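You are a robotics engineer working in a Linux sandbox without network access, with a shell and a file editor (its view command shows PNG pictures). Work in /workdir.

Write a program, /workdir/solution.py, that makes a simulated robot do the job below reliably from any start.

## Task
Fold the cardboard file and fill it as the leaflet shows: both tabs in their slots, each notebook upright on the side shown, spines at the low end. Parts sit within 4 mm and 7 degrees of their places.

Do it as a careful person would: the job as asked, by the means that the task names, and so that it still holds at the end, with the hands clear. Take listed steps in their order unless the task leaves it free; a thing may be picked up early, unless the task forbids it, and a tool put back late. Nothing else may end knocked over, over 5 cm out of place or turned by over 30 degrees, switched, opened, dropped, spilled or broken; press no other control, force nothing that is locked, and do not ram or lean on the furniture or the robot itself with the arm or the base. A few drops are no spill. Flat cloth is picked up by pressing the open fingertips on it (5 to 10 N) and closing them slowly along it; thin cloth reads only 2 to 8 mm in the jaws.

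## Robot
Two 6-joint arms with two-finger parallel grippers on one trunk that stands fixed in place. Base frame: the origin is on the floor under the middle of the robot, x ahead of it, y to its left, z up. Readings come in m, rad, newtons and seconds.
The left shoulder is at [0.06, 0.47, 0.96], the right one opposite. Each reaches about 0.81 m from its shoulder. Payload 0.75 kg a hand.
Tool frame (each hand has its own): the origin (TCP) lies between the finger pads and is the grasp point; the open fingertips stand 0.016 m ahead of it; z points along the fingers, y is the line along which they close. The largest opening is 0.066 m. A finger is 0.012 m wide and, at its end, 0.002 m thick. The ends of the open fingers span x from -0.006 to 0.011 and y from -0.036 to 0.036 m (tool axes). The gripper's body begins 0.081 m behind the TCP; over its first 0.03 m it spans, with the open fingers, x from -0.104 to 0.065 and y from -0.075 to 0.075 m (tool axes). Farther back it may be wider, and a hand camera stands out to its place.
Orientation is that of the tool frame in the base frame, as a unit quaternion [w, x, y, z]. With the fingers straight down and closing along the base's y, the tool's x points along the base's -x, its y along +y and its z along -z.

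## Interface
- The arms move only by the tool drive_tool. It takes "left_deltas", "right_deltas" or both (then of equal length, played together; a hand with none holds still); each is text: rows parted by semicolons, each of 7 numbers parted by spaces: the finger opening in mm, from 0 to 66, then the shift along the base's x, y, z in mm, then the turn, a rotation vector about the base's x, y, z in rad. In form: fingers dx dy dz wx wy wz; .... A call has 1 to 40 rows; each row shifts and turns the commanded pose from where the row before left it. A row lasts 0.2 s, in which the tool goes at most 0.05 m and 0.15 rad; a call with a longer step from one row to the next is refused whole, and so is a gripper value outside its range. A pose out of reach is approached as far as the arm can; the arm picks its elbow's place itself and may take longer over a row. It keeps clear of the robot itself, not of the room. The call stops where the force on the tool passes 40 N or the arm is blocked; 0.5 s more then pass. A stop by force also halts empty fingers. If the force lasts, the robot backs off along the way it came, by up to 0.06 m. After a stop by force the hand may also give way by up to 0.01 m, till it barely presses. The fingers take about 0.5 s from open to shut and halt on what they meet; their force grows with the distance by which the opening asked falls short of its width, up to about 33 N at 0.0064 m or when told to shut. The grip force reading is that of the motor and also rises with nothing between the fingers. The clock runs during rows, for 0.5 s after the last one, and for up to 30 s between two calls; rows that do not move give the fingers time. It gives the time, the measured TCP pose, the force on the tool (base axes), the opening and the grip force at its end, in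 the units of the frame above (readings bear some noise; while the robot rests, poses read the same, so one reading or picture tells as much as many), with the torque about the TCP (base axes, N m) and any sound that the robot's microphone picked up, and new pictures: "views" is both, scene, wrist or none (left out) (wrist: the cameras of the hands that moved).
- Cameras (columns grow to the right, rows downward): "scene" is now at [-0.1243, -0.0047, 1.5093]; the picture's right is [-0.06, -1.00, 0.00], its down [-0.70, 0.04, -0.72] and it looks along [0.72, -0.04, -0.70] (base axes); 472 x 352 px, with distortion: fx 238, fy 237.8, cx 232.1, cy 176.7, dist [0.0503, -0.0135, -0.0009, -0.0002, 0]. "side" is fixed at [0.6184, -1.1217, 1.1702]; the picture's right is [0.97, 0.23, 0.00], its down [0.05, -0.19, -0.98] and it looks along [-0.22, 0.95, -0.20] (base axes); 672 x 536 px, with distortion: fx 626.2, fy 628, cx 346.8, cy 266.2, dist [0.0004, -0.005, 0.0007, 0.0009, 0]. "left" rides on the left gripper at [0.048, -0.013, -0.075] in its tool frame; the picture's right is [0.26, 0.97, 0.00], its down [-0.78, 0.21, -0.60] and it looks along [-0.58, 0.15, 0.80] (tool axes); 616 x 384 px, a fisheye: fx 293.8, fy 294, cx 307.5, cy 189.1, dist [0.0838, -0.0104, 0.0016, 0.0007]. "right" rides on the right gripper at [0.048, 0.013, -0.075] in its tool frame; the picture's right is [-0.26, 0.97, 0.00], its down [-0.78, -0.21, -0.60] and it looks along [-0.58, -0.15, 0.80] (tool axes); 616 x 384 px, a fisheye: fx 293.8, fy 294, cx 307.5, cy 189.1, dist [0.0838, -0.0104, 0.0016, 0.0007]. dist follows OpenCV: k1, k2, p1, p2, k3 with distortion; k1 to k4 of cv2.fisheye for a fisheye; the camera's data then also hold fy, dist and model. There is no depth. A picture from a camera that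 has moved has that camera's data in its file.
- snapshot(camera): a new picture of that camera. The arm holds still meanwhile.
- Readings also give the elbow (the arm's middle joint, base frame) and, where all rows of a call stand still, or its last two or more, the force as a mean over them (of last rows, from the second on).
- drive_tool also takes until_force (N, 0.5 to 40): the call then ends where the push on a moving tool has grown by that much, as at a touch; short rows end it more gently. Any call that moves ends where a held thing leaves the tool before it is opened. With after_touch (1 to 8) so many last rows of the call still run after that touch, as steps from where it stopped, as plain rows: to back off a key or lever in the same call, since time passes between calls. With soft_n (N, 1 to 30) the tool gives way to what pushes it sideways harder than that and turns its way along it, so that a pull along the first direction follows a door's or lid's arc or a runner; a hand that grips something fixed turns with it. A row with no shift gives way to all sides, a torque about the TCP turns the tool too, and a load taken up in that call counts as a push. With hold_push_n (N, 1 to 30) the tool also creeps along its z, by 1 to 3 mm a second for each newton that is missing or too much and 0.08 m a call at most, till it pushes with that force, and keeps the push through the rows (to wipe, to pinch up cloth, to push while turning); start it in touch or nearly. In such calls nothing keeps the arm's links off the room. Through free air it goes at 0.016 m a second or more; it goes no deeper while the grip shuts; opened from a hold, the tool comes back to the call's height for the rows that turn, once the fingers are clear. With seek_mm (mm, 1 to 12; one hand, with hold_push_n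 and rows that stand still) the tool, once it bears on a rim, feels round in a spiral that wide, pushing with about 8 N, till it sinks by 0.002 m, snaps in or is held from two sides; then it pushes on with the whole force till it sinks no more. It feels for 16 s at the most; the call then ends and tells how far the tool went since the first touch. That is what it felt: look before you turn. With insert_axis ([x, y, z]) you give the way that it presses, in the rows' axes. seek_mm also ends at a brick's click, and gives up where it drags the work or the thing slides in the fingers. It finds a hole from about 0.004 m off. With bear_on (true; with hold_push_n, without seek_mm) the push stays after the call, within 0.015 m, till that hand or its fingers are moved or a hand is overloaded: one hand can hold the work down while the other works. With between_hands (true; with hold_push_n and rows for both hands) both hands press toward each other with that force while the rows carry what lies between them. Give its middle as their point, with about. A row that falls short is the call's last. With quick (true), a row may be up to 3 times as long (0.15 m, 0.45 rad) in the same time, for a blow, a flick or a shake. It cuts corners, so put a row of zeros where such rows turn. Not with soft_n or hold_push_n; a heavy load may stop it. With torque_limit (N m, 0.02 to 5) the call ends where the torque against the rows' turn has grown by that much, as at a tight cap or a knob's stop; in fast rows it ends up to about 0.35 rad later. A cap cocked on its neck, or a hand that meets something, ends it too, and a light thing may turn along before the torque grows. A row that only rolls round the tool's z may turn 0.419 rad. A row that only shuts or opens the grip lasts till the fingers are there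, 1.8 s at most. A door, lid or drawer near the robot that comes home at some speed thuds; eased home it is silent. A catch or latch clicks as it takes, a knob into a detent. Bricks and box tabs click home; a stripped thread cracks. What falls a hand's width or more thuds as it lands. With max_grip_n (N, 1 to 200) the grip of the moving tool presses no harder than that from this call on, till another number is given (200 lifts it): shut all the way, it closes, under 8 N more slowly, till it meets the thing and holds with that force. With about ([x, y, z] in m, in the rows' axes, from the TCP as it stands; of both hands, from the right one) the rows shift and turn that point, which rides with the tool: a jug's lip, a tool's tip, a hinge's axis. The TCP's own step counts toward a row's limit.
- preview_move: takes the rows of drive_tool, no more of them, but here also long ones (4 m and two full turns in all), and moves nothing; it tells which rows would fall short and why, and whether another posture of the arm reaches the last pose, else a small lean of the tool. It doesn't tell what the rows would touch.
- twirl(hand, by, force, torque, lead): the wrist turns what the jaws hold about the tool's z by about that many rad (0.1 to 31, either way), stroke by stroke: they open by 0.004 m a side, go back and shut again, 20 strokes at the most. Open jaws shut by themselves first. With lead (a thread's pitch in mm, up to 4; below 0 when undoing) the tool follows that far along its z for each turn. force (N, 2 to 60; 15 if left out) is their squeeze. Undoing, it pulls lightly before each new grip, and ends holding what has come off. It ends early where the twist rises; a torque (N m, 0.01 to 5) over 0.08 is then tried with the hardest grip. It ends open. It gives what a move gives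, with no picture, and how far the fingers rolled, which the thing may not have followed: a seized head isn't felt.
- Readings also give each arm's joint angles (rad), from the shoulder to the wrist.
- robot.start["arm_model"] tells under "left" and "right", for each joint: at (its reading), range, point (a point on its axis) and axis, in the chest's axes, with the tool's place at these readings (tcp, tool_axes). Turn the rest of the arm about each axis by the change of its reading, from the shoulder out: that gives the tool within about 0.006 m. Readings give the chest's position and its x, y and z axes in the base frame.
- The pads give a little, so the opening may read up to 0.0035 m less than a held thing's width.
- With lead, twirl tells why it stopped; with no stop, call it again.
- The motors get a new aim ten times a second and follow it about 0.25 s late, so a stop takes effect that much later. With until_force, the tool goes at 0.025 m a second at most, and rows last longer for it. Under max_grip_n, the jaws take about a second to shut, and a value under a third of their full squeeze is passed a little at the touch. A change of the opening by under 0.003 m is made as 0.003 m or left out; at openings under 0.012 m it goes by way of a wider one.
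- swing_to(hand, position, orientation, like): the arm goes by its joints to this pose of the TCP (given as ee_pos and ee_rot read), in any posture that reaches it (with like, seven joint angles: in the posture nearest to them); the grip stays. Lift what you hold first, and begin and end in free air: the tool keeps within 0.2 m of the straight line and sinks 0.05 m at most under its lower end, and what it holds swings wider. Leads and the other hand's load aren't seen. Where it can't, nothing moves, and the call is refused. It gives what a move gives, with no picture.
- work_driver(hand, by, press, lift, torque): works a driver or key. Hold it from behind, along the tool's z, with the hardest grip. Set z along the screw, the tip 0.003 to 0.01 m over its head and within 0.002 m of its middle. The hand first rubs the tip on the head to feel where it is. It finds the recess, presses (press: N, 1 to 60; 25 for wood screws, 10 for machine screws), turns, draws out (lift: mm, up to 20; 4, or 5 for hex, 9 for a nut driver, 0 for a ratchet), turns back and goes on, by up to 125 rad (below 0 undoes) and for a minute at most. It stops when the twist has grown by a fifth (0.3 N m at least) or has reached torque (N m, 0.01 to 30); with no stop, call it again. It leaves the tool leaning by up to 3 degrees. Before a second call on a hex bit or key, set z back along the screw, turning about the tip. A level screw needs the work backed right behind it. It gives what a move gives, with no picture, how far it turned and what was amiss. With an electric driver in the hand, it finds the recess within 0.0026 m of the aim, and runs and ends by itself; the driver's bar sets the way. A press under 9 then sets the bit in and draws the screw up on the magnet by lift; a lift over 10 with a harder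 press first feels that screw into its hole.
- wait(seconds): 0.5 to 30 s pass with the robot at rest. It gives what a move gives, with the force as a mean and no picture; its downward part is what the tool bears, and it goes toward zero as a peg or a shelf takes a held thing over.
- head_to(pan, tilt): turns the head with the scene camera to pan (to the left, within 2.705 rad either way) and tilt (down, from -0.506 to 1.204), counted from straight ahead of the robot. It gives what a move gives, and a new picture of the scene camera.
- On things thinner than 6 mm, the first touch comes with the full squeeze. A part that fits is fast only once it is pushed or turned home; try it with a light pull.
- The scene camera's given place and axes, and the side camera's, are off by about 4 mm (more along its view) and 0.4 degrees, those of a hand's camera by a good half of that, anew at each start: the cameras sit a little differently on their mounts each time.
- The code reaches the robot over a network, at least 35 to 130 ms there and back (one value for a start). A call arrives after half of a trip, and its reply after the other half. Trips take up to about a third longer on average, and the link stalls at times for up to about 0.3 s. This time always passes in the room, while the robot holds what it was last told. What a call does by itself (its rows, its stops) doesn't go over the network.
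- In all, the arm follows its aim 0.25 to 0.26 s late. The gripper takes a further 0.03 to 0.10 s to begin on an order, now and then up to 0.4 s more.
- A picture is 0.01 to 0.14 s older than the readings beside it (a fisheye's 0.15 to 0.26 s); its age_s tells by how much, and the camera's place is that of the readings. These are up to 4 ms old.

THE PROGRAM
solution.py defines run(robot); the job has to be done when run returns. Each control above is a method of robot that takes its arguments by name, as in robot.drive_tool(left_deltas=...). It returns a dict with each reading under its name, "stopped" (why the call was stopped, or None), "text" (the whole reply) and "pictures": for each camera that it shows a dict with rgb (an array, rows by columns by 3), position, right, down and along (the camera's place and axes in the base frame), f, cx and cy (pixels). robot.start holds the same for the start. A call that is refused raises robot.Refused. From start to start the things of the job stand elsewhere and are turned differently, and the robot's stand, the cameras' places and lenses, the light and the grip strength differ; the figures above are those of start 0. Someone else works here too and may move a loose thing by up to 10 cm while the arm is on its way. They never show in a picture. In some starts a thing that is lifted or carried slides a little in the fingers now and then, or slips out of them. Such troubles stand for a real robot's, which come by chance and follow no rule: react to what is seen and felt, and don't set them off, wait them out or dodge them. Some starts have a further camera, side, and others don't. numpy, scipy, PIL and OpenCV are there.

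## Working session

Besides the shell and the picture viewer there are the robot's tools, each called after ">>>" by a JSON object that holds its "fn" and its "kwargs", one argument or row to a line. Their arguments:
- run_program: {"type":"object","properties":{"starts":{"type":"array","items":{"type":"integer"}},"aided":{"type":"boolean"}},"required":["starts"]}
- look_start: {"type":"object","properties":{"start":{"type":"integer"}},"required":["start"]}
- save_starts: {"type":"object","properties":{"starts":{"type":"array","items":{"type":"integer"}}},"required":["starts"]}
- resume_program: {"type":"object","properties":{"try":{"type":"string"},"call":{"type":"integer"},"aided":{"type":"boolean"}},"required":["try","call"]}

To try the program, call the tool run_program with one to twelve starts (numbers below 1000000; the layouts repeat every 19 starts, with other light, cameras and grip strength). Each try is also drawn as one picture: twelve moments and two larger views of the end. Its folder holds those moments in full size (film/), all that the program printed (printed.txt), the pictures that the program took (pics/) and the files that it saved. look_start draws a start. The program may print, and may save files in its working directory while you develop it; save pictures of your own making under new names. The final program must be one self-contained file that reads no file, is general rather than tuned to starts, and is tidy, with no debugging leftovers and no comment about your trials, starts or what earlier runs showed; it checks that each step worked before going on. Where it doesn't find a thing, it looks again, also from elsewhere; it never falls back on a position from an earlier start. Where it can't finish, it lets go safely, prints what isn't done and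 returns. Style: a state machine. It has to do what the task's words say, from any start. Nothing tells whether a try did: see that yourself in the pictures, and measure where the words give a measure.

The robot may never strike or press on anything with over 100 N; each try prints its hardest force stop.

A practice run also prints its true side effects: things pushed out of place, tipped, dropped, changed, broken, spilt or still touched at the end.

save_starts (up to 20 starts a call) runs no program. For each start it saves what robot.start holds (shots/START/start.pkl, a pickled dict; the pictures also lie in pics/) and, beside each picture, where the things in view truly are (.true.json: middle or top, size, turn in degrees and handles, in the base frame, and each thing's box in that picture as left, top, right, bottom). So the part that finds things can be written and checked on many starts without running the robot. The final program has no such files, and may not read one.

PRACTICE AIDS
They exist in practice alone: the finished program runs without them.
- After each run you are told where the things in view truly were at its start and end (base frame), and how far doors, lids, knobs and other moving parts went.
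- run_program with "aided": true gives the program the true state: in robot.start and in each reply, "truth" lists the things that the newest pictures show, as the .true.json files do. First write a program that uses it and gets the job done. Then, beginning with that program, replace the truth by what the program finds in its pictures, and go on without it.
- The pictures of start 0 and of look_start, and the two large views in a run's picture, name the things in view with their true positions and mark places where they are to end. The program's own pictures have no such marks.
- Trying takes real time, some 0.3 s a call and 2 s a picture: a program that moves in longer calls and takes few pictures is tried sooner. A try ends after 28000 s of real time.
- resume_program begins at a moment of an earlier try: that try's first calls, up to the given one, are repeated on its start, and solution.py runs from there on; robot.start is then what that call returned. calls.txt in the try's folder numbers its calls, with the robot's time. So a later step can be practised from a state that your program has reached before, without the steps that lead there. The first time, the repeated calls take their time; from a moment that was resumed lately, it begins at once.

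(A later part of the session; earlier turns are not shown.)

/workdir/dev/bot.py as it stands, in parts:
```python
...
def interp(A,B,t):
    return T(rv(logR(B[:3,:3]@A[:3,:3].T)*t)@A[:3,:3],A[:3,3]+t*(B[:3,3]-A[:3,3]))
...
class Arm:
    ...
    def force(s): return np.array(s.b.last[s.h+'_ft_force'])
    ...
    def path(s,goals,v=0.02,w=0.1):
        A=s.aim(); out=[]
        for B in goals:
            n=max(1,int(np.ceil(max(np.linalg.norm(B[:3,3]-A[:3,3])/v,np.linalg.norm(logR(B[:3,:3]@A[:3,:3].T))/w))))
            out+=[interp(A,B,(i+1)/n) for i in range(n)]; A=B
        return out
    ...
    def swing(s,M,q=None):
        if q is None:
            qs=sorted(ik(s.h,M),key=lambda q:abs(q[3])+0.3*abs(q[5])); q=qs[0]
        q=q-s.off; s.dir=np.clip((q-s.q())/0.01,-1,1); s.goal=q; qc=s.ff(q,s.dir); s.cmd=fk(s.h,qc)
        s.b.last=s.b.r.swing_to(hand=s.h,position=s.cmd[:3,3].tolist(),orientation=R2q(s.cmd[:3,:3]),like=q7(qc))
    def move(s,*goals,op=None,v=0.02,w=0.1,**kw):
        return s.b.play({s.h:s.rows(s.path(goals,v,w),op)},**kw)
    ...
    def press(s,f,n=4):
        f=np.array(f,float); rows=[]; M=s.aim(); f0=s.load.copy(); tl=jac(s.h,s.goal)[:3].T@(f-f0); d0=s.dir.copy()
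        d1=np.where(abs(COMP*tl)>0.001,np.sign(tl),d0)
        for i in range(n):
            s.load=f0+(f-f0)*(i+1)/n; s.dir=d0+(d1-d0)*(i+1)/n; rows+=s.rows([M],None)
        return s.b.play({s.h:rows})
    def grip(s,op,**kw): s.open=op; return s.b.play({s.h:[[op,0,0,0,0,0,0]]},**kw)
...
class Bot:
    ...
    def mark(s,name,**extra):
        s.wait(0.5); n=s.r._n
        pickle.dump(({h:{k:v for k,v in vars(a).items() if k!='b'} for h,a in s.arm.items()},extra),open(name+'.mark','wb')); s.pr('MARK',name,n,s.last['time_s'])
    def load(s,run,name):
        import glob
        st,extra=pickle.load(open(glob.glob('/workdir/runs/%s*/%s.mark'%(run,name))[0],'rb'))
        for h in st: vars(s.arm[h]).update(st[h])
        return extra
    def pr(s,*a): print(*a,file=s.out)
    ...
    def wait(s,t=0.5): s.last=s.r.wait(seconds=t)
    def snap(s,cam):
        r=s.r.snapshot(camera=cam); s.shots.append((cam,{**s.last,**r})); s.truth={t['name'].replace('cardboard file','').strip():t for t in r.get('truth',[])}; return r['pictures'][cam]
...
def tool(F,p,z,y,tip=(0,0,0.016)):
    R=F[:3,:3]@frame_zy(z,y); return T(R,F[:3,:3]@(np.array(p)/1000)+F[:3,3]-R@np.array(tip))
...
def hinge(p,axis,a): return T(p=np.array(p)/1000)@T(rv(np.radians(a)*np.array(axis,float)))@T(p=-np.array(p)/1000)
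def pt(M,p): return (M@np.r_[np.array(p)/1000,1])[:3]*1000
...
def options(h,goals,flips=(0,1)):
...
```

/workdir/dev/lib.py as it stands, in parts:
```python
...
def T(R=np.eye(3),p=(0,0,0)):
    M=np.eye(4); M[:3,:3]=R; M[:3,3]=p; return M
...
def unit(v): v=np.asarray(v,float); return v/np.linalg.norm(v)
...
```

View /workdir/dev/a.png

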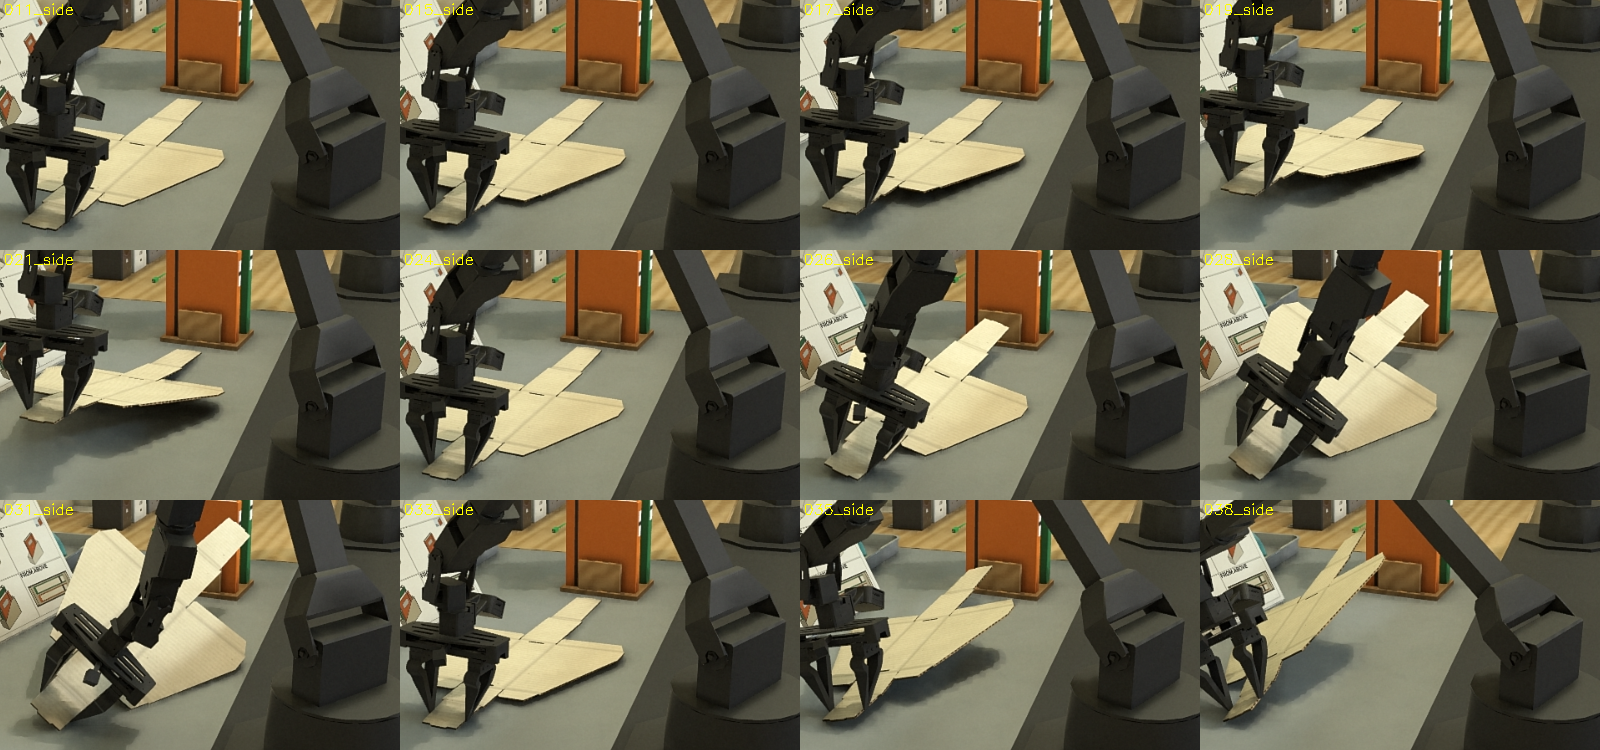

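```bash
cd /workdir; cat > dev/blank.py <<'E'
from bot import *
# name: parent, hinge point, axis, outline (flat, mm)
def strip(x0,x1,w0,w1): return [(x0,-w0),(x1,-w1),(x1,w1),(x0,w0)]
PAN={'base':(None,None,None,strip(-97.3,97.2,31.5,31.5))}
for n,s in (('f',-1),('s',1)):
    m=lambda o:[(x,s*y) for x,y in o]
    PAN[n+'s']=('base',(0,s*31.5),(s,0,0),m([(-94,31.5),(-94,89.3),(58.5,152.7),(94,152.7),(94,31.5)]))
    PAN[n+'ste']=(n+'s',(94,0),(0,-1,0),m([(94,35),(94,149.5),(121.5,138.7),(121.5,39),(117.5,35)]))
    PAN[n+'sle']=(n+'s',(-94,0),(0,1,0),m([(-94,35),(-94,87.5),(-121.4,75.5),(-121.4,39),(-117.5,35)]))
for n,s,x in (('t',1,(97.2,218.1,225,343.8)),('l',-1,(-97.3,-155.4,-162.2,-218.3))):
    PAN[n+'ow']=('base',(x[0],0),(0,-s,0),strip(x[0],x[1],33,33))
    PAN[n+'wt']=(n+'ow',(x[1],0),(0,-s,0),strip(x[1],x[2],28.7,28.7))
    PAN[n+'iw']=(n+'wt',(x[2],0),(0,-s,0),strip(x[2],x[3],28.8,25.6))
def frame(name,ang):
    par,p,ax,_=PAN[name]
    if par is None: return np.eye(4)
    return frame(par,ang)@hinge((*p,1.5),ax,ang.get(name,0))
ab=lambda n:''.join(w[0] for w in n.split())
def state(b,cam='side'):
    """true base frame and hinge angles from the aid"""
    b.snap(cam); ang=dict(getattr(b,'ang',{})); t=b.truth
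    ang.update({ab(n):x['now'] for n,x in t.items() if 'now' in x}); b.ang=ang
    A=[];B=[];U=[];V=[]
    for n,x in t.items():
        k=ab(n) or 'base'
        if k not in PAN or 'leaflet' in n: continue
        if k=='base': A.append([0,0,1.5]); B.append(x['centre'])
        else:
            par,p,ax,o=PAN[k]; M=frame(k,ang); U.append(M[:3,:3]@ax); V.append(x['axis'])
            if k in PIV: A.append(pt(M,PIV[k])); B.append(x['pivot'])
    A=np.array(A)/1000; B=np.array(B); a0,b0=A.mean(0),B.mean(0)
    R=Ro.align_vectors(np.vstack([B-b0,0.1*np.array(V)]),np.vstack([A-a0,0.1*np.array(U)]))[0].as_matrix()
    return T(R,b0-R@a0),ang
PIV={}
def G(p,z,y=(0,0,1),tip=0.016): return tool(np.eye(4),p,z,y,(0,0,tip))
def show(b,tag):
    F,ang=state(b); b.pr(tag,{k:round(v) for k,v in ang.items() if abs(v)>0.7},(F[:3,3]*1000).round(0),Ro.from_matrix(F[:3,:3]).as_euler('ZYX',degrees=True).round(0),'op %.1f'%(b.last['left_opening']*1000),b.L.force()); return F,ang
E
python3 dev/geo.py | grep -E "pivot|axis"; grep -n "wait" runs/014*/calls.txt
```

```text
('cardboard file first side', 'axis') [-1.  0.  0.] [0. 0. 0.]
('cardboard file first side', 'pivot') [ -0.2 -31.6   0. ] [0.3 0.4 0. ]
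('cardboard file first side low ear', 'axis') [0. 1. 0.] [0. 0. 0.]
('cardboard file first side low ear', 'pivot') [-94.1 -61.2   0. ] [0.4 0.7 0. ]
('cardboard file first side tall ear', 'axis') [-0. -1.  0.] [0. 0. 0.]
('cardboard file first side tall ear', 'pivot') [ 93.8 -92.9   0. ] [0.4 0.6 0. ]
('cardboard file low inner wall', 'axis') [0. 1. 0.] [0. 0. 0.]
('cardboard file low inner wall', 'pivot') [-162.2   -0.4    0. ] [0.3 0.3 0. ]
('cardboard file low outer wall', 'axis') [0. 1. 0.] [0. 0. 0.]
('cardboard file low outer wall', 'pivot') [-97.4   0.1   0. ] [0.3 0.5 0. ]
('cardboard file low wall top', 'axis') [0. 1. 0.] [0. 0. 0.]
('cardboard file low wall top', 'pivot') [-1.554e+02  1.000e-01  0.000e+00] [0.4 0.6 0. ]
('cardboard file second side', 'axis') [ 1. -0.  0.] [0. 0. 0.]
('cardboard file second side', 'pivot') [-0.2 31.3  0. ] [0.3 0.5 0. ]
('cardboard file second side low ear', 'axis') [0. 1. 0.] [0. 0. 0.]
('cardboard file second side low ear', 'pivot') [-93.9  61.2   0. ] [0.5 0.6 0. ]
('cardboard file second side tall ear', 'axis') [-0. -1.  0.] [0. 0. 0.]
('cardboard file second side tall ear', 'pivot') [93.7 92.6  0. ] [0.4 0.5 0. ]
('cardboard file tall inner wall', 'axis') [-0. -1.  0.] [0. 0. 0.]
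('cardboard file tall inner wall', 'pivot') [ 2.25e+02 -1.00e-01  0.00e+00] [0.3 0.7 0. ]
('cardboard file tall outer wall', 'axis') [-0. -1.  0.] [0. 0. 0.]
('cardboard file tall outer wall', 'pivot') [97.2 -0.1  0. ] [0.3 0.5 0. ]
('cardboard file tall wall top', 'axis') [-0. -1.  0.] [0. 0. 0.]
('cardboard file tall wall top', 'pivot') [ 2.181e+02 -1.000e-01  0.000e+00] [0.4 0.9 0. ]
11:11 9.9 s wait
```

```bash
cd /workdir; python3 - <<'E'
s=open('dev/blank.py').read()
s=s.replace("PIV={}\n","PIV={k:(*v[1],1.5) for k,v in PAN.items() if v[0]}\nPIV.update(fste=(94,-92.8,1.5),sste=(94,92.8,1.5),fsle=(-94,-61.2,1.5),ssle=(-94,61.2,1.5))\n")
open('dev/blank.py','w').write(s)
E
cat > solution.py <<'E'
import sys; sys.path.insert(0,'/workdir/dev')
from blank import *
def run(robot):
    b=Bot(robot,OFF5); L,R=b.L,b.R
    e=b.load('014','pinched'); F=e['F']; G0=inv(F)@e['G']
    W=T(Rz(np.radians(-90)),(0.37,0.27,0.74))
    L.move(T(p=(0,0,0.005))@F@G0,T(p=(0,0,0.005))@W@G0,v=0.015); show(b,'dragged')
    for dz,a in ((60,0),(60,-20),(60,-35),(30,-35),(2,0)):
        L.move(T(p=(0,0,dz/1000))@W@hinge((-185,0,0),(0,1,0),a)@G0,v=0.01,w=0.06); show(b,'lift %d %d'%(dz,a))
    for a in (5,10,15,18):
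        L.move(W@frame('liw',dict(low=a,lwt=a,liw=a))@G0,v=0.01,w=0.06); show(b,'curl %d'%a)
    L.move(W@frame('liw',dict(low=8,lwt=8,liw=8))@G0,v=0.01,w=0.06); L.grip(66); L.move(T(p=(0,0,0.06))@L.aim()); show(b,'free'); b.mark('curled')
E
```

```text
(no output)
```

>>> {"fn": "resume_program", "kwargs": {
  "try": "014_start5",
  "call": 11,
  "aided": true
}}

```text
start 5: the program ran to its end; ended at 35 s after 25 calls; force stops 0; side effects: none; picture: runs/015_start5/film.png
truly, at the start (base frame, m): cardboard file middle [0.419, 0.108, 0.741], turned -96.0 degrees; orange notebook middle [0.377, -0.295, 0.842], turned -5.0 degrees; green notebook middle [0.371, -0.367, 0.855], turned -5.0 degrees; cardboard file first side middle [0.337, 0.104, 0.741], turned to -0.0 degrees (shut 90.0, open 0.0); cardboard file first side tall ear middle [0.319, 0.01, 0.741], turned to 0.0 degrees (shut 90.0, open 0.0); cardboard file tall outer wall middle [0.403, -0.049, 0.741], turned to 0.0 degrees (shut 90.0, open 0.0); notebook rack middle [0.374, -0.331, 0.775], turned -95.0 degrees; cardboard file second side middle [0.499, 0.088, 0.741], turned to -0.0 degrees (shut 90.0, open 0.0); cardboard file first side low ear middle [0.372, 0.22, 0.741], turned to 0.0 degrees (shut 90.0, open 0.0); cardboard file second side tall ear middle [0.498, -0.008, 0.741], turned to 0.0 degrees (shut 90.0, open 0.0); cardboard file tall wall top middle [0.397, -0.113, 0.741], turned to -0.0 degrees (shut 90.0, open 0.0); cardboard file low outer wall middle [0.432, 0.234, 0.741], turned to 0.0 degrees (shut 90.0, open 0.0); cardboard file tall inner wall middle [0.391, -0.175, 0.741], turned to -0.0 degrees (shut 90.0, open 0.0); cardboard file second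 side low ear middle [0.488, 0.209, 0.741], turned to 0.0 degrees (shut 90.0, open 0.0); cardboard file low wall top middle [0.435, 0.266, 0.741], turned to -0.0 degrees (shut 90.0, open 0.0); cardboard file low inner wall middle [0.438, 0.297, 0.741], turned to -0.0 degrees (shut 90.0, open 0.0)
truly, at the end (base frame, m): cardboard file middle [0.366, 0.264, 0.741], turned -90.0 degrees; orange notebook middle [0.377, -0.295, 0.842], turned -5.0 degrees; green notebook middle [0.371, -0.367, 0.855], turned -5.0 degrees; cardboard file low inner wall middle [0.366, 0.454, 0.743], turned to 0.5 degrees (shut 90.0, open 0.0); cardboard file low wall top middle [0.366, 0.423, 0.742], turned to 0.6 degrees (shut 90.0, open 0.0); cardboard file low outer wall middle [0.366, 0.39, 0.742], turned to 0.3 degrees (shut 90.0, open 0.0); cardboard file second side low ear middle [0.425, 0.371, 0.742], turned to 0.0 degrees (shut 90.0, open 0.0); cardboard file first side low ear middle [0.308, 0.371, 0.742], turned to 0.0 degrees (shut 90.0, open 0.0); cardboard file second side middle [0.447, 0.252, 0.742], turned to 0.3 degrees (shut 90.0, open 0.0); cardboard file first side middle [0.284, 0.253, 0.742], turned to 0.1 degrees (shut 90.0, open 0.0); notebook rack middle [0.374, -0.331, 0.775], turned -95.0 degrees; cardboard file second side tall ear middle [0.456, 0.156, 0.742], turned to 0.4 degrees (shut 90.0, open 0.0); cardboard file first side tall ear middle [0.276, 0.157, 0.742], turned to 0.1 degrees (shut 90.0, open 0.0); cardboard file tall outer wall middle [0.366, 0.106, 0.741], turned to -0.0 degrees (shut 90.0, open 0.0); cardboard file tall inner wall middle [0.365, -0.02, 0.743], turned to 0.6 degrees (shut 90.0, open 0.0); cardboard file tall wall top middle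 [0.365, 0.042, 0.742], turned to 0.5 degrees (shut 90.0, open 0.0)
truly, parts that move: cardboard file first side turns from 90 (shut) to 0 (open) degrees: -0 at the start, -0 to 0.1 on the way, 0.1 at the end; cardboard file first side tall ear turns from 90 (shut) to 0 (open) degrees: 0 at the start, 0 to 0.1 on the way, 0.1 at the end; cardboard file tall outer wall turns from 90 (shut) to 0 (open) degrees: 0 at the start, 0 to 3.6 on the way, -0 at the end; cardboard file second side turns from 90 (shut) to 0 (open) degrees: -0 at the start, -0 to 0.6 on the way, 0.3 at the end; cardboard file first side low ear turns from 90 (shut) to 0 (open) degrees: 0 at the start, 0 to 0 on the way, 0 at the end; cardboard file second side tall ear turns from 90 (shut) to 0 (open) degrees: 0 at the start, 0 to 0.4 on the way, 0.4 at the end; cardboard file tall wall top turns from 90 (shut) to 0 (open) degrees: -0 at the start, -0 to 1.9 on the way, 0.5 at the end; cardboard file low outer wall turns from 90 (shut) to 0 (open) degrees: 0 at the start, -3.3 to 11.7 on the way, 0.3 at the end
```

```bash
cd /workdir; dev/o
```

```text
/workdir/runs/015_start5
dragged {'liw': -1, 'low': 1} [367. 267. 741.] [-90.   1.  -0.] op 53.4 [ 6.4 -0.5 -3.4]
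lift 60 0 {'liw': -5, 'lwt': -4, 'tow': 3, 'tiw': 2, 'twt': 2} [369. 268. 773.] [-90.   9.  -0.] op 53.4 [-0.9 -1.  -4.5]
lift 60 -20 {'liw': -9, 'lwt': -8, 'low': -3, 'tow': 3, 'tiw': 2, 'twt': 2} [370. 271. 780.] [-90.  10.  -0.] op 53.4 [-5.7 -1.7  0.1]
lift 60 -35 {'liw': -8, 'lwt': -8, 'low': -3, 'tow': 3, 'tiw': 2, 'twt': 2} [370. 272. 780.] [-90.  10.   0.] op 53.7 [-4.1 -1.2  0.6]
lift 30 -35 {'liw': -6, 'lwt': -6, 'low': -2, 'tow': 4, 'tiw': 1, 'twt': 2} [370. 271. 758.] [-89.   7.  -0.] op 53.7 [1.7 0.5 1.7]
lift 2 0 {'liw': 3, 'lwt': 1, 'tiw': 1} [370. 267. 740.] [-90.   0.   0.] op 53.4 [-6.2  0.7  2.1]
curl 5 {'liw': 6, 'lwt': 6, 'low': 3, 'tiw': 1} [369. 266. 740.] [-90.  -0.  -0.] op 53.4 [-4.5  2.   2.5]
curl 10 {'liw': 8, 'lwt': 8, 'low': 7, 'tiw': 1} [369. 265. 741.] [-90.   1.  -0.] op 53.4 [-4.8  2.7  1.7]
curl 15 {'liw': 8, 'lwt': 8, 'low': 8, 'tow': 2} [370. 262. 745.] [-90.   2.  -0.] op 53.4 [-4.6  2.9  3.1]
curl 18 {'liw': 5, 'lwt': 6, 'low': 12, 'tow': 2} [368. 258. 745.] [-90.   3.  -0.] op 53.4 [-3.5  2.9  2.7]
free {} [366. 264. 740.] [-90.   0.   0.] op 65.6 [-1.5 -0.2 -5. ]
MARK curled 26 34.6
```

```bash
cd /workdir; cat >> dev/blank.py <<'E'
def start(b,A,goals,flips=(0,1),up=0.0):
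    """pick the wrist posture for a path, swing to its first pose; gives the flip"""
    o=options(A.h,goals,flips); b.pr('opts',[(x[0],x[1]) for x in o]); X=FLIP if o[0][1] else np.eye(4)
    A.swing(goals[0]@X,o[0][2]); return X
def back(M,d): return M@T(p=(0,0,-d/1000))
def up(M,d): return T(p=(0,0,d/1000))@M
E
cat > solution.py <<'E'
import sys; sys.path.insert(0,'/workdir/dev')
from blank import *
def run(robot):
    b=Bot(robot,OFF5); L,R=b.L,b.R
    b.load('009','held'); R.press((0,0,0)); R.move(up(R.aim(),200)); R.swing(T(DOWN,(0.3,-0.55,1.1)))
    F,a=show(b,'begin'); W=T(Rz(np.radians(-90)),(0.37,0.24,0.74))
    g=G((-133,0,1.5),(1,0,0)); P=lambda F,h:F@frame('low',dict(low=h))@g
    roll=lambda s,x:W@hinge((0,-31.5*s,0),(s,0,0),x)
    X=start(b,L,[up(back(P(F,48),90),30),P(F,48),P(W,60),P(roll(1,45),60),P(W,60),P(roll(-1,45),60)]); g=g@X
    L.move(back(P(F,48),90),P(F,48),op=45); show(b,'around'); L.grip(0,max_grip_n=200); show(b,'grip')
    L.move(P(W,60)); show(b,'moved'); b.mark('wall',g=g,W=W)
    for s in (1,-1):
        for x in (20,45):
            L.move(*[P(roll(s,y),60) for y in (x-10,x)],w=0.06); show(b,'roll %d'%(s*x))
        L.move(P(roll(s,20),60),P(W,60),w=0.08); show(b,'back')
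    L.move(P(W,48)); L.grip(45); L.move(back(P(W,48),90)); show(b,'free'); b.mark('free')
E
```

```text
(no output)
```

>>> {"fn": "resume_program", "kwargs": {
  "try": "010_start5",
  "call": 104,
  "aided": true
}}

```text
start 5: the program ran to its end; ended at 162 s after 29 calls; force stops 0; side effects: none; picture: runs/016_start5/film.png
truly, at the start (base frame, m): cardboard file middle [0.419, 0.108, 0.741], turned -96.0 degrees; orange notebook middle [0.377, -0.295, 0.842], turned -5.0 degrees; green notebook middle [0.371, -0.367, 0.855], turned -5.0 degrees; cardboard file first side middle [0.337, 0.104, 0.741], turned to -0.0 degrees (shut 90.0, open 0.0); cardboard file first side tall ear middle [0.319, 0.01, 0.741], turned to 0.0 degrees (shut 90.0, open 0.0); cardboard file tall outer wall middle [0.403, -0.049, 0.741], turned to 0.0 degrees (shut 90.0, open 0.0); notebook rack middle [0.374, -0.331, 0.775], turned -95.0 degrees; cardboard file second side middle [0.499, 0.088, 0.741], turned to -0.0 degrees (shut 90.0, open 0.0); cardboard file first side low ear middle [0.372, 0.22, 0.741], turned to 0.0 degrees (shut 90.0, open 0.0); cardboard file second side tall ear middle [0.498, -0.008, 0.741], turned to 0.0 degrees (shut 90.0, open 0.0); cardboard file tall wall top middle [0.397, -0.113, 0.741], turned to -0.0 degrees (shut 90.0, open 0.0); cardboard file low outer wall middle [0.432, 0.234, 0.741], turned to 0.0 degrees (shut 90.0, open 0.0); cardboard file tall inner wall middle [0.391, -0.175, 0.741], turned to -0.0 degrees (shut 90.0, open 0.0); cardboard file second side low ear middle [0.488, 0.209, 0.741], turned to 0.0 degrees (shut 90.0, open 0.0); cardboard file low wall top middle [0.435, 0.266, 0.741], turned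 to -0.0 degrees (shut 90.0, open 0.0); cardboard file low inner wall middle [0.438, 0.297, 0.741], turned to -0.0 degrees (shut 90.0, open 0.0)
truly, at the end (base frame, m): cardboard file middle [0.376, 0.24, 0.741], turned -90.0 degrees; orange notebook middle [0.377, -0.297, 0.842], turned -5.0 degrees; green notebook middle [0.37, -0.369, 0.855], turned -5.0 degrees; cardboard file low inner wall middle [0.375, 0.403, 0.808], turned to 6.6 degrees (shut 90.0, open 0.0); cardboard file low wall top middle [0.375, 0.383, 0.783], turned to 3.1 degrees (shut 90.0, open 0.0); cardboard file low outer wall middle [0.375, 0.359, 0.761], turned to 42.5 degrees (shut 90.0, open 0.0); cardboard file first side low ear middle [0.318, 0.347, 0.749], turned to 0.6 degrees (shut 90.0, open 0.0); cardboard file second side low ear middle [0.432, 0.348, 0.75], turned to 0.9 degrees (shut 90.0, open 0.0); cardboard file first side middle [0.296, 0.228, 0.756], turned to 16.9 degrees (shut 90.0, open 0.0); cardboard file second side middle [0.455, 0.229, 0.757], turned to 18.4 degrees (shut 90.0, open 0.0); cardboard file first side tall ear middle [0.289, 0.132, 0.758], turned to 0.0 degrees (shut 90.0, open 0.0); cardboard file second side tall ear middle [0.463, 0.133, 0.76], turned to 0.0 degrees (shut 90.0, open 0.0); cardboard file tall outer wall middle [0.377, 0.082, 0.741], turned to -0.0 degrees (shut 90.0, open 0.0); notebook rack middle [0.374, -0.333, 0.775], turned -95.0 degrees; cardboard file tall wall top middle [0.377, 0.018, 0.741], turned to 0.0 degrees (shut 90.0, open 0.0); blue cloth middle [0.8, 0.4, 0.761], its own corners [[0.834, 0.499, 0.741], [0.773, 0.404, 0.741], [0.747, 0.272, 0.741], [0.898, 0.445, 0.744]], 24% lying open
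truly, parts that move: cardboard file first side turns from 90 (shut) to 0 (open) degrees: -0 at the start, -0 to 40.9 on the way, 16.9 at the end; cardboard file first side tall ear turns from 90 (shut) to 0 (open) degrees: 0 at the start, 0 to 0 on the way, 0 at the end; cardboard file tall outer wall turns from 90 (shut) to 0 (open) degrees: 0 at the start, -1 to 0 on the way, -0 at the end; cardboard file second side turns from 90 (shut) to 0 (open) degrees: -0 at the start, -0 to 43.8 on the way, 18.4 at the end; cardboard file first side low ear turns from 90 (shut) to 0 (open) degrees: 0 at the start, 0 to 0.6 on the way, 0.6 at the end; cardboard file second side tall ear turns from 90 (shut) to 0 (open) degrees: 0 at the start, 0 to 0 on the way, 0 at the end; cardboard file tall wall top turns from 90 (shut) to 0 (open) degrees: -0 at the start, -0 to -0 on the way, 0 at the end; cardboard file low outer wall turns from 90 (shut) to 0 (open) degrees: 0 at the start, 0 to 59.9 on the way, 42.5 at the end
```

```bash
cd /workdir; dev/o; python3 dev/show.py . side 4 1 170 200 570 480 1:12
```

```text
/workdir/runs/016_start5
begin {'lwt': 6, 'liw': 10, 'low': 42} [417.  74. 740.] [-95.   0.   0.] op 0.0 [ 4.1 -1.2 -3.8]
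opts [(0.27, 1), (0.25, 0)]
around {'lwt': 6, 'liw': 10, 'low': 43} [420.  74. 740.] [-96.   0.  -0.] op 44.5 [-6.   2.   2.8]
grip {'lwt': 3, 'liw': 7, 'low': 45} [421.  74. 740.] [-96.   0.  -0.] op 2.0 [-6.9  3.7  8.9]
moved {'lwt': 2, 'liw': 6, 'low': 59} [373. 240. 740.] [-91.   0.  -0.] op 2.0 [ 5.  -1.2 -0.2]
MARK wall 13 143.4
roll 20 {'lwt': 2, 'liw': 6, 'low': 60, 'fs': 17, 'tow': -1} [372. 243. 752.] [-89.  -0.  18.] op 2.0 [ 6.2  1.2 -0.7]
roll 45 {'lwt': 2, 'liw': 6, 'low': 60, 'fs': 41, 'tow': -1} [360. 242. 764.] [-90.  -0.  42.] op 2.0 [ 4.4 -1.3  6.2]
back {'lwt': 2, 'liw': 6, 'low': 59, 'fs': 17} [373. 241. 740.] [-91.  -0.  -0.] op 2.0 [-6.3  0.6  7.9]
roll -20 {'lwt': 2, 'liw': 6, 'low': 59, 'fs': 17, 'ss': 19} [375. 240. 750.] [-91.  -0. -19.] op 2.0 [-7.2  0.2  7.7]
roll -45 {'lwt': 2, 'liw': 6, 'low': 58, 'fs': 17, 'ss': 44} [381. 240. 763.] [-91.  -0. -44.] op 2.0 [-7.6  3.1 11.2]
back {'lwt': 2, 'liw': 6, 'low': 59, 'ssle': 1, 'fs': 17, 'ss': 18} [376. 240. 740.] [-90.  -0.   0.] op 1.7 [6.4 1.  2.2]
free {'lwt': 3, 'liw': 7, 'low': 42, 'ssle': 1, 'fs': 17, 'ss': 18} [376. 240. 740.] [-90.   0.   0.] op 44.9 [-0.8 -1.1 -5.1]
MARK free 30 162.4
```

View /workdir/dev/a.png

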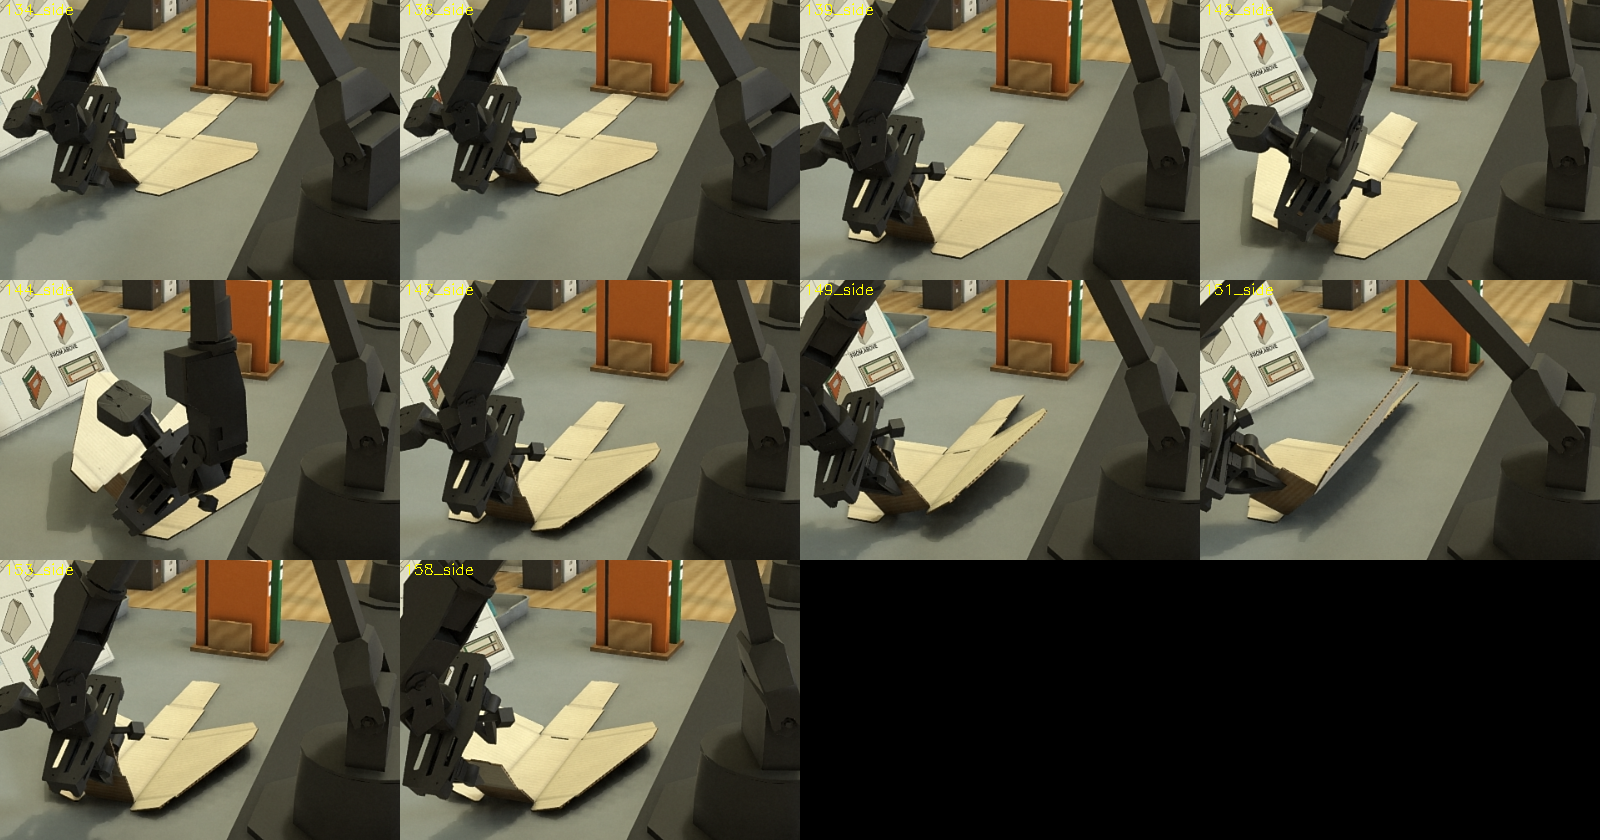

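```bash
cd /workdir; cat >> dev/blank.py <<'E'
def place(x,y,yaw): return T(Rz(np.radians(yaw)),(x,y,0.74))
def under(M,q,op,z=4.0):
    """same orientation, with the lower fingertip at world point q, z mm over the table"""
    n=M[:3,1]*np.sign(M[2,1]); tip=np.array([q[0],q[1],0.74+z/1000]); return T(M[:3,:3],tip+n*op/2000-M[:3,2]*0.016)
def ear(b,name,F,a,W,q,gam,t0=40,t1=135,W2=None):
    L=b.L; e=1 if name[2]=='t' else -1; s=1 if name[0]=='s' else -1
    g=G((e*q[0],s*q[1],1.5),(-e*np.cos(np.radians(gam)),-s*np.sin(np.radians(gam)),0))
    P=lambda F,t:F@frame(name,{**a,name:t})@g
    U=under(P(F,t0),pt(F@frame(name,a),(e*(q[0]+4),s*(q[1]+2),0))/1000,26); h=unit(U[:3,2]*[1,1,0])
    U0=T(p=-0.03*h)@U
    X=start(b,L,[up(U0,70),U0,U,P(F,t0),P(W,t0),P(W,90),P(W,t1)]); g=g@X; U=U@X; U0=U0@X
    L.move(U0,op=26); L.move(U,v=0.008); show(b,'under')
    L.move(*[interp(U,P(F,t0),k) for k in (.25,.5,.75,1,1,1)],op=[20,14,8,0,0,0],v=1); show(b,'grip')
    L.move(P(W,t0))
    for t in (70,100,120,t1):
        L.move(P(W,t-10),P(W,t)); show(b,'fold %d'%t)
    b.wait(2); L.move(P(W,110),P(W,85),*([P(W2,85)] if W2 is not None else [])); L.grip(24); L.move(back(L.aim(),70)); return show(b,'free')
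E
cat > solution.py <<'E'
import sys; sys.path.insert(0,'/workdir/dev')
from blank import *
def run(robot):
    b=Bot(robot,OFF5); L,R=b.L,b.R
    b.load('016','free'); L.move(up(L.aim(),80)); F,a=show(b,'begin')
    F,a=ear(b,'ssle',F,a,F,(101,60),35,W2=place(0.45,0.27,-90)); L.move(up(L.aim(),80)); b.mark('ear1')
    F,a=ear(b,'fsle',F,a,F,(101,60),35); L.move(up(L.aim(),80)); b.mark('ear2')
E
grep wait runs/016*/calls.txt
```

```text
10 15.7 s wait
44 42.2 s wait
80 111.4 s wait
116 143.4 s wait
133 162.4 s wait
```

>>> {"fn": "resume_program", "kwargs": {
  "try": "016_start5",
  "call": 133,
  "aided": true
}}

```text
start 5: the program crashed; ended at 188 s after 24 calls; force stops 0; side effects: none; picture: runs/017_start5/film.png
truly, at the start (base frame, m): cardboard file middle [0.419, 0.108, 0.741], turned -96.0 degrees; orange notebook middle [0.377, -0.295, 0.842], turned -5.0 degrees; green notebook middle [0.371, -0.367, 0.855], turned -5.0 degrees; cardboard file first side middle [0.337, 0.104, 0.741], turned to -0.0 degrees (shut 90.0, open 0.0); cardboard file first side tall ear middle [0.319, 0.01, 0.741], turned to 0.0 degrees (shut 90.0, open 0.0); cardboard file tall outer wall middle [0.403, -0.049, 0.741], turned to 0.0 degrees (shut 90.0, open 0.0); notebook rack middle [0.374, -0.331, 0.775], turned -95.0 degrees; cardboard file second side middle [0.499, 0.088, 0.741], turned to -0.0 degrees (shut 90.0, open 0.0); cardboard file first side low ear middle [0.372, 0.22, 0.741], turned to 0.0 degrees (shut 90.0, open 0.0); cardboard file second side tall ear middle [0.498, -0.008, 0.741], turned to 0.0 degrees (shut 90.0, open 0.0); cardboard file tall wall top middle [0.397, -0.113, 0.741], turned to -0.0 degrees (shut 90.0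, open 0.0); cardboard file low outer wall middle [0.432, 0.234, 0.741], turned to 0.0 degrees (shut 90.0, open 0.0); cardboard file tall inner wall middle [0.391, -0.175, 0.741], turned to -0.0 degrees (shut 90.0, open 0.0); cardboard file second side low ear middle [0.488, 0.209, 0.741], turned to 0.0 degrees (shut 90.0, open 0.0); cardboard file low wall top middle [0.435, 0.266, 0.741], turned to -0.0 degrees (shut 90.0, open 0.0); cardboard file low inner wall middle [0.438, 0.297, 0.741], turned to -0.0 degrees (shut 90.0, open 0.0)
truly, at the end (base frame, m): cardboard file middle [0.44, 0.273, 0.741], turned -92.0 degrees; orange notebook middle [0.377, -0.297, 0.842], turned -5.0 degrees; green notebook middle [0.37, -0.369, 0.855], turned -5.0 degrees; cardboard file low inner wall middle [0.444, 0.38, 0.834], turned to 7.3 degrees (shut 90.0, open 0.0); cardboard file low wall top middle [0.444, 0.381, 0.802], turned to 3.8 degrees (shut 90.0, open 0.0); cardboard file second side low ear middle [0.501, 0.371, 0.757], turned to 59.2 degrees (shut 90.0, open 0.0); cardboard file low outer wall middle [0.444, 0.375, 0.77], turned to 80.1 degrees (shut 90.0, open 0.0); cardboard file second side middle [0.52, 0.258, 0.748], turned to 7.9 degrees (shut 90.0, open 0.0); cardboard file first side low ear middle [0.387, 0.382, 0.748], turned to 0.6 degrees (shut 90.0, open 0.0); cardboard file first side middle [0.359, 0.265, 0.754], turned to 14.2 degrees (shut 90.0, open 0.0); cardboard file second side tall ear middle [0.525, 0.162, 0.75], turned to 0.3 degrees (shut 90.0, open 0.0); blue cloth middle [0.8, 0.4, 0.761], its own corners [[0.834, 0.499, 0.741], [0.773, 0.404, 0.741], [0.747, 0.272, 0.741], [0.898, 0.445, 0.744]], 24% lying open; cardboard file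 first side tall ear middle [0.347, 0.169, 0.756], turned to 0.0 degrees (shut 90.0, open 0.0); cardboard file tall outer wall middle [0.433, 0.115, 0.742], turned to 0.0 degrees (shut 90.0, open 0.0); cardboard file tall wall top middle [0.431, 0.051, 0.741], turned to -0.0 degrees (shut 90.0, open 0.0); file leaflet middle [0.715, 0.017, 0.873], turned -100.0 degrees
truly, parts that move: cardboard file first side turns from 90 (shut) to 0 (open) degrees: -0 at the start, -0 to 40.9 on the way, 14.2 at the end; cardboard file first side tall ear turns from 90 (shut) to 0 (open) degrees: 0 at the start, 0 to 0 on the way, 0 at the end; cardboard file tall outer wall turns from 90 (shut) to 0 (open) degrees: 0 at the start, -1 to 1.2 on the way, 0 at the end; cardboard file second side turns from 90 (shut) to 0 (open) degrees: -0 at the start, -0 to 43.8 on the way, 7.9 at the end; cardboard file first side low ear turns from 90 (shut) to 0 (open) degrees: 0 at the start, 0 to 0.6 on the way, 0.6 at the end; cardboard file second side tall ear turns from 90 (shut) to 0 (open) degrees: 0 at the start, 0 to 0.3 on the way, 0.3 at the end; cardboard file tall wall top turns from 90 (shut) to 0 (open) degrees: -0 at the start, -0.1 to -0 on the way, -0 at the end; cardboard file low outer wall turns from 90 (shut) to 0 (open) degrees: 0 at the start, 0 to 135.6 on the way, 80.1 at the end
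Traceback (most recent call last):
  File "solution.py", line 7, in run
    F,a=ear(b,'fsle',F,a,F,(101,60),35); L.move(up(L.aim(),80)); b.mark('ear2')
        ~~~^^^^^^^^^^^^^^^^^^^^^^^^^^^^
  File "/workdir/dev/blank.py", line 55, in ear
    X=start(b,L,[up(U0,70),U0,U,P(F,t0),P(W,t0),P(W,90),P(W,t1)]); g=g@X; U=U@X; U0=U0@X
  File "/workdir/dev/blank.py", line 41, in start
    o=options(A.h,goals,flips); b.pr('opts',[(x[0],x[1]) for x in o]); X=FLIP if o[0][1] else np.eye(4)
                                                                                 ~^^^
IndexError: list index out of range
```

```bash
cd /workdir; dev/o; python3 dev/show.py . side 4 1 120 200 520 480 1:9; grep wait runs/017*/calls.txt | tail -4
```

```text
/workdir/runs/017_start5
begin {'liw': 7, 'lwt': 3, 'low': 42, 'ssle': 1, 'fs': 17, 'ss': 18} [376. 240. 740.] [-90.   0.   0.] op 44.9 [-0.1 -0.7 -4.5]
opts [(0.27, 1)]
under {'liw': 7, 'lwt': 3, 'low': 42, 'ssle': 1, 'fs': 17, 'ss': 18} [374. 237. 740.] [-89.   0.   0.] op 25.8 [ 7.8  2.5 -1.5]
grip {'liw': 7, 'lwt': 3, 'low': 46, 'ssle': 26, 'fs': 16, 'ss': 14} [371. 235. 740.] [-88.  -0.  -0.] op 5.8 [ 3.7 -0.2  0.2]
fold 70 {'liw': 7, 'lwt': 3, 'low': 78, 'ssle': 56, 'fs': 16, 'ss': 9} [372. 235. 740.] [-87.  -0.  -0.] op 6.1 [ 2.  -0.3 -2.8]
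fold 100 {'liw': 7, 'lwt': 3, 'low': 106, 'ssle': 83, 'fs': 16, 'ss': 8} [376. 234. 740.] [-86.  -0.   0.] op 6.1 [-7.5  2.6  1.6]
fold 120 {'liw': 7, 'lwt': 3, 'low': 124, 'ssle': 105, 'fs': 16, 'ss': 8} [378. 234. 740.] [-85.  -0.  -0.] op 5.8 [-8.3  4.5  3.5]
fold 135 {'liw': 7, 'lwt': 3, 'low': 136, 'ssle': 120, 'fs': 16, 'ss': 8} [380. 234. 740.] [-84.  -0.  -0.] op 5.8 [-8.6  4.6  3.4]
free {'liw': 7, 'lwt': 4, 'low': 80, 'ssle': 59, 'fs': 14, 'ss': 8} [440. 273. 740.] [-92.  -0.  -0.] op 23.8 [-1.3 -0.5 -3.8]
MARK ear1 25 188.2
opts []
    X=start(b,L,[up(U0,70),U0,U,P(F,t0),P(W,t0),P(W,90),P(W,t1)]); g=g@X; U=U@X; U0=U0@X
  File "/workdir/dev/blank.py", line 41, in start
    o=options(A.h,goals,flips); b.pr('opts',[(x[0],x[1]) for x in o]); X=FLIP if o[0][1] else np.eye(4)
                                                                                 ~^^^
IndexError: list index out of range
116 143.4 s wait
133 162.4 s wait
151 179.8 s wait
157 188.2 s wait
```

View /workdir/dev/a.png

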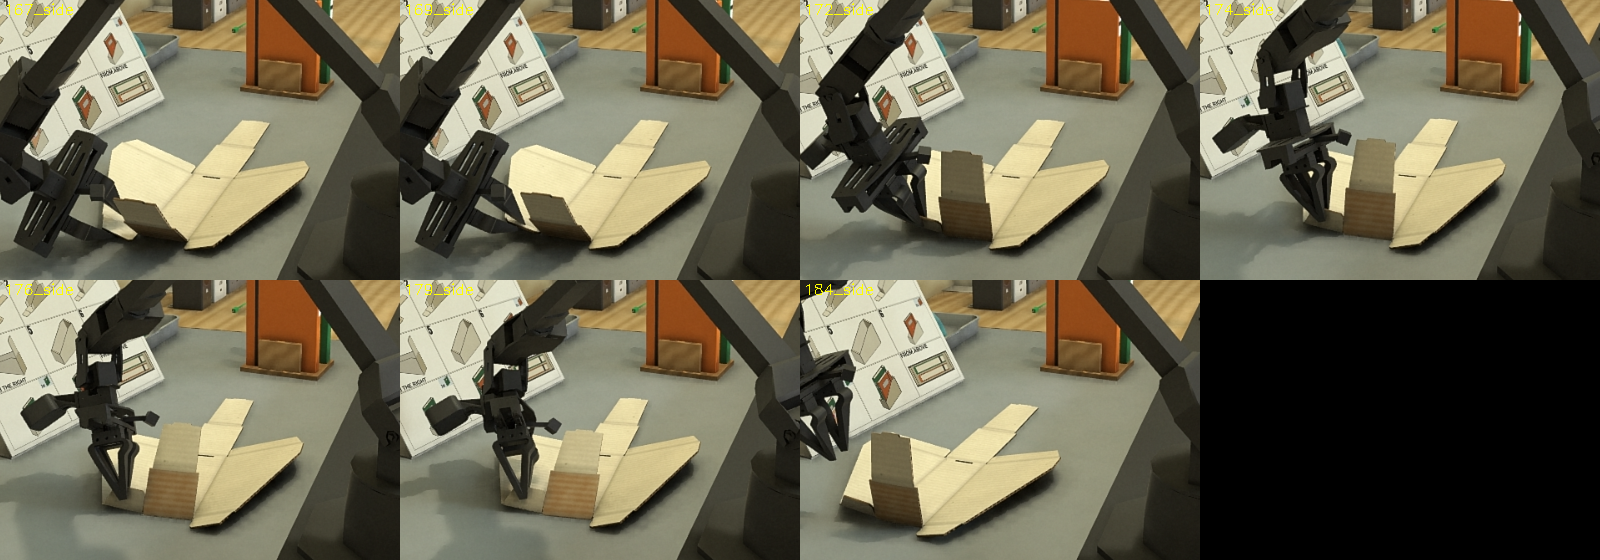

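```bash
cd /workdir; cat > solution.py <<'E'
import sys; sys.path.insert(0,'/workdir/dev')
from blank import *
def run(robot):
    b=Bot(robot,OFF5); L,R=b.L,b.R
    e=b.load('014','pinched'); F=e['F']; G0=inv(F)@e['G']; L.grip(0,max_grip_n=200); show(b,'grip')
    W=place(0.42,0.27,-90)
    L.move(up(F@G0,5),up(W@G0,5),v=0.015); show(b,'dragged')
    def B(phi,th,dz=0): # base pose: roll phi, side folded th, its far edge on the table
        M=T(Rx(np.radians(phi))); c=(M@frame('fs',dict(fs=th))@[0,-0.1527,0,1])[:3]
        return up(W@T(p=np.array([0,-0.1527+0.07*min(phi,75)/75,0])-c)@M,dz)
    L.move(*[B(p,3)@G0 for p in range(10,76,5)],w=0.08); show(b,'rolled'); b.mark('rolled',G0=G0,W=W)
    for th in (15,25,40,55,70):
        L.move(B(75,th-5)@G0,B(75,th)@G0,v=0.008); show(b,'push %d'%th); b.pr(L.err())
    L.move(*[B(75,t)@G0 for t in (55,40)],*[B(p,min(35,p))@G0 for p in range(70,-1,-10)],w=0.08); show(b,'back')
    L.grip(66); L.move(up(L.aim(),80)); show(b,'free'); b.mark('free')
E
```

```text
(no output)
```

>>> {"fn": "resume_program", "kwargs": {
  "try": "014_start5",
  "call": 11,
  "aided": true
}}

```text
start 5: the program ran to its end; ended at 35 s after 23 calls; force stops 0; side effects: none; picture: runs/018_start5/film.png
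truly, at the start (base frame, m): cardboard file middle [0.419, 0.108, 0.741], turned -96.0 degrees; orange notebook middle [0.377, -0.295, 0.842], turned -5.0 degrees; green notebook middle [0.371, -0.367, 0.855], turned -5.0 degrees; cardboard file first side middle [0.337, 0.104, 0.741], turned to -0.0 degrees (shut 90.0, open 0.0); cardboard file first side tall ear middle [0.319, 0.01, 0.741], turned to 0.0 degrees (shut 90.0, open 0.0); cardboard file tall outer wall middle [0.403, -0.049, 0.741], turned to 0.0 degrees (shut 90.0, open 0.0); notebook rack middle [0.374, -0.331, 0.775], turned -95.0 degrees; cardboard file second side middle [0.499, 0.088, 0.741], turned to -0.0 degrees (shut 90.0, open 0.0); cardboard file first side low ear middle [0.372, 0.22, 0.741], turned to 0.0 degrees (shut 90.0, open 0.0); cardboard file second side tall ear middle [0.498, -0.008, 0.741], turned to 0.0 degrees (shut 90.0, open 0.0); cardboard file tall wall top middle [0.397, -0.113, 0.741], turned to -0.0 degrees (shut 90.0, open 0.0); cardboard file low outer wall middle [0.432, 0.234, 0.741], turned to 0.0 degrees (shut 90.0, open 0.0); cardboard file tall inner wall middle [0.391, -0.175, 0.741], turned to -0.0 degrees (shut 90.0, open 0.0); cardboard file second side low ear middle [0.488, 0.209, 0.741], turned to 0.0 degrees (shut 90.0, open 0.0); cardboard file low wall top middle [0.435, 0.266, 0.741], turned to -0.0 degrees (shut 90.0, open 0.0); cardboard file low inner wall middle [0.438, 0.297, 0.741], turned to -0.0 degrees (shut 90.0, open 0.0)
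truly, at the end (base frame, m): cardboard file middle [0.404, 0.257, 0.742], turned -115.0 degrees; orange notebook middle [0.377, -0.295, 0.842], turned -5.0 degrees; green notebook middle [0.371, -0.367, 0.855], turned -5.0 degrees; cardboard file low inner wall middle [0.484, 0.429, 0.742], turned to 0.7 degrees (shut 90.0, open 0.0); cardboard file low wall top middle [0.471, 0.401, 0.742], turned to 0.6 degrees (shut 90.0, open 0.0); cardboard file first side low ear middle [0.396, 0.379, 0.742], turned to 0.4 degrees (shut 90.0, open 0.0); cardboard file low outer wall middle [0.457, 0.371, 0.741], turned to -0.0 degrees (shut 90.0, open 0.0); cardboard file second side low ear middle [0.502, 0.329, 0.742], turned to 1.2 degrees (shut 90.0, open 0.0); cardboard file first side middle [0.325, 0.281, 0.742], turned to 0.7 degrees (shut 90.0, open 0.0); notebook rack middle [0.374, -0.331, 0.775], turned -95.0 degrees; cardboard file second side middle [0.473, 0.212, 0.742], turned to 0.3 degrees (shut 90.0, open 0.0); cardboard file first side tall ear middle [0.277, 0.197, 0.742], turned to 0.4 degrees (shut 90.0, open 0.0); cardboard file second side tall ear middle [0.44, 0.121, 0.742], turned to 0.5 degrees (shut 90.0, open 0.0); cardboard file tall outer wall middle [0.337, 0.114, 0.741], turned to -0.0 degrees (shut 90.0, open 0.0); blue cloth middle [0.8, 0.4, 0.761], its own corners [[0.834, 0.499, 0.741], [0.773, 0.404, 0.741], [0.747, 0.272, 0.741], [0.898, 0.445, 0.744]], 24% lying open; cardboard file tall inner wall middle [0.283, -0.001, 0.742], turned to 0.1 degrees (shut 90.0, open 0.0)
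truly, parts that move: cardboard file first side turns from 90 (shut) to 0 (open) degrees: -0 at the start, -0 to 1.2 on the way, 0.7 at the end; cardboard file first side tall ear turns from 90 (shut) to 0 (open) degrees: 0 at the start, 0 to 0.4 on the way, 0.4 at the end; cardboard file tall outer wall turns from 90 (shut) to 0 (open) degrees: 0 at the start, -1.1 to 0.5 on the way, -0 at the end; cardboard file second side turns from 90 (shut) to 0 (open) degrees: -0 at the start, -0 to 0.5 on the way, 0.3 at the end; cardboard file first side low ear turns from 90 (shut) to 0 (open) degrees: 0 at the start, 0 to 0.4 on the way, 0.4 at the end; cardboard file second side tall ear turns from 90 (shut) to 0 (open) degrees: 0 at the start, 0 to 0.5 on the way, 0.5 at the end; cardboard file tall wall top turns from 90 (shut) to 0 (open) degrees: -0 at the start, -0 to -0 on the way, 0 at the end; cardboard file low outer wall turns from 90 (shut) to 0 (open) degrees: 0 at the start, 0 to 2.9 on the way, -0 at the end
```

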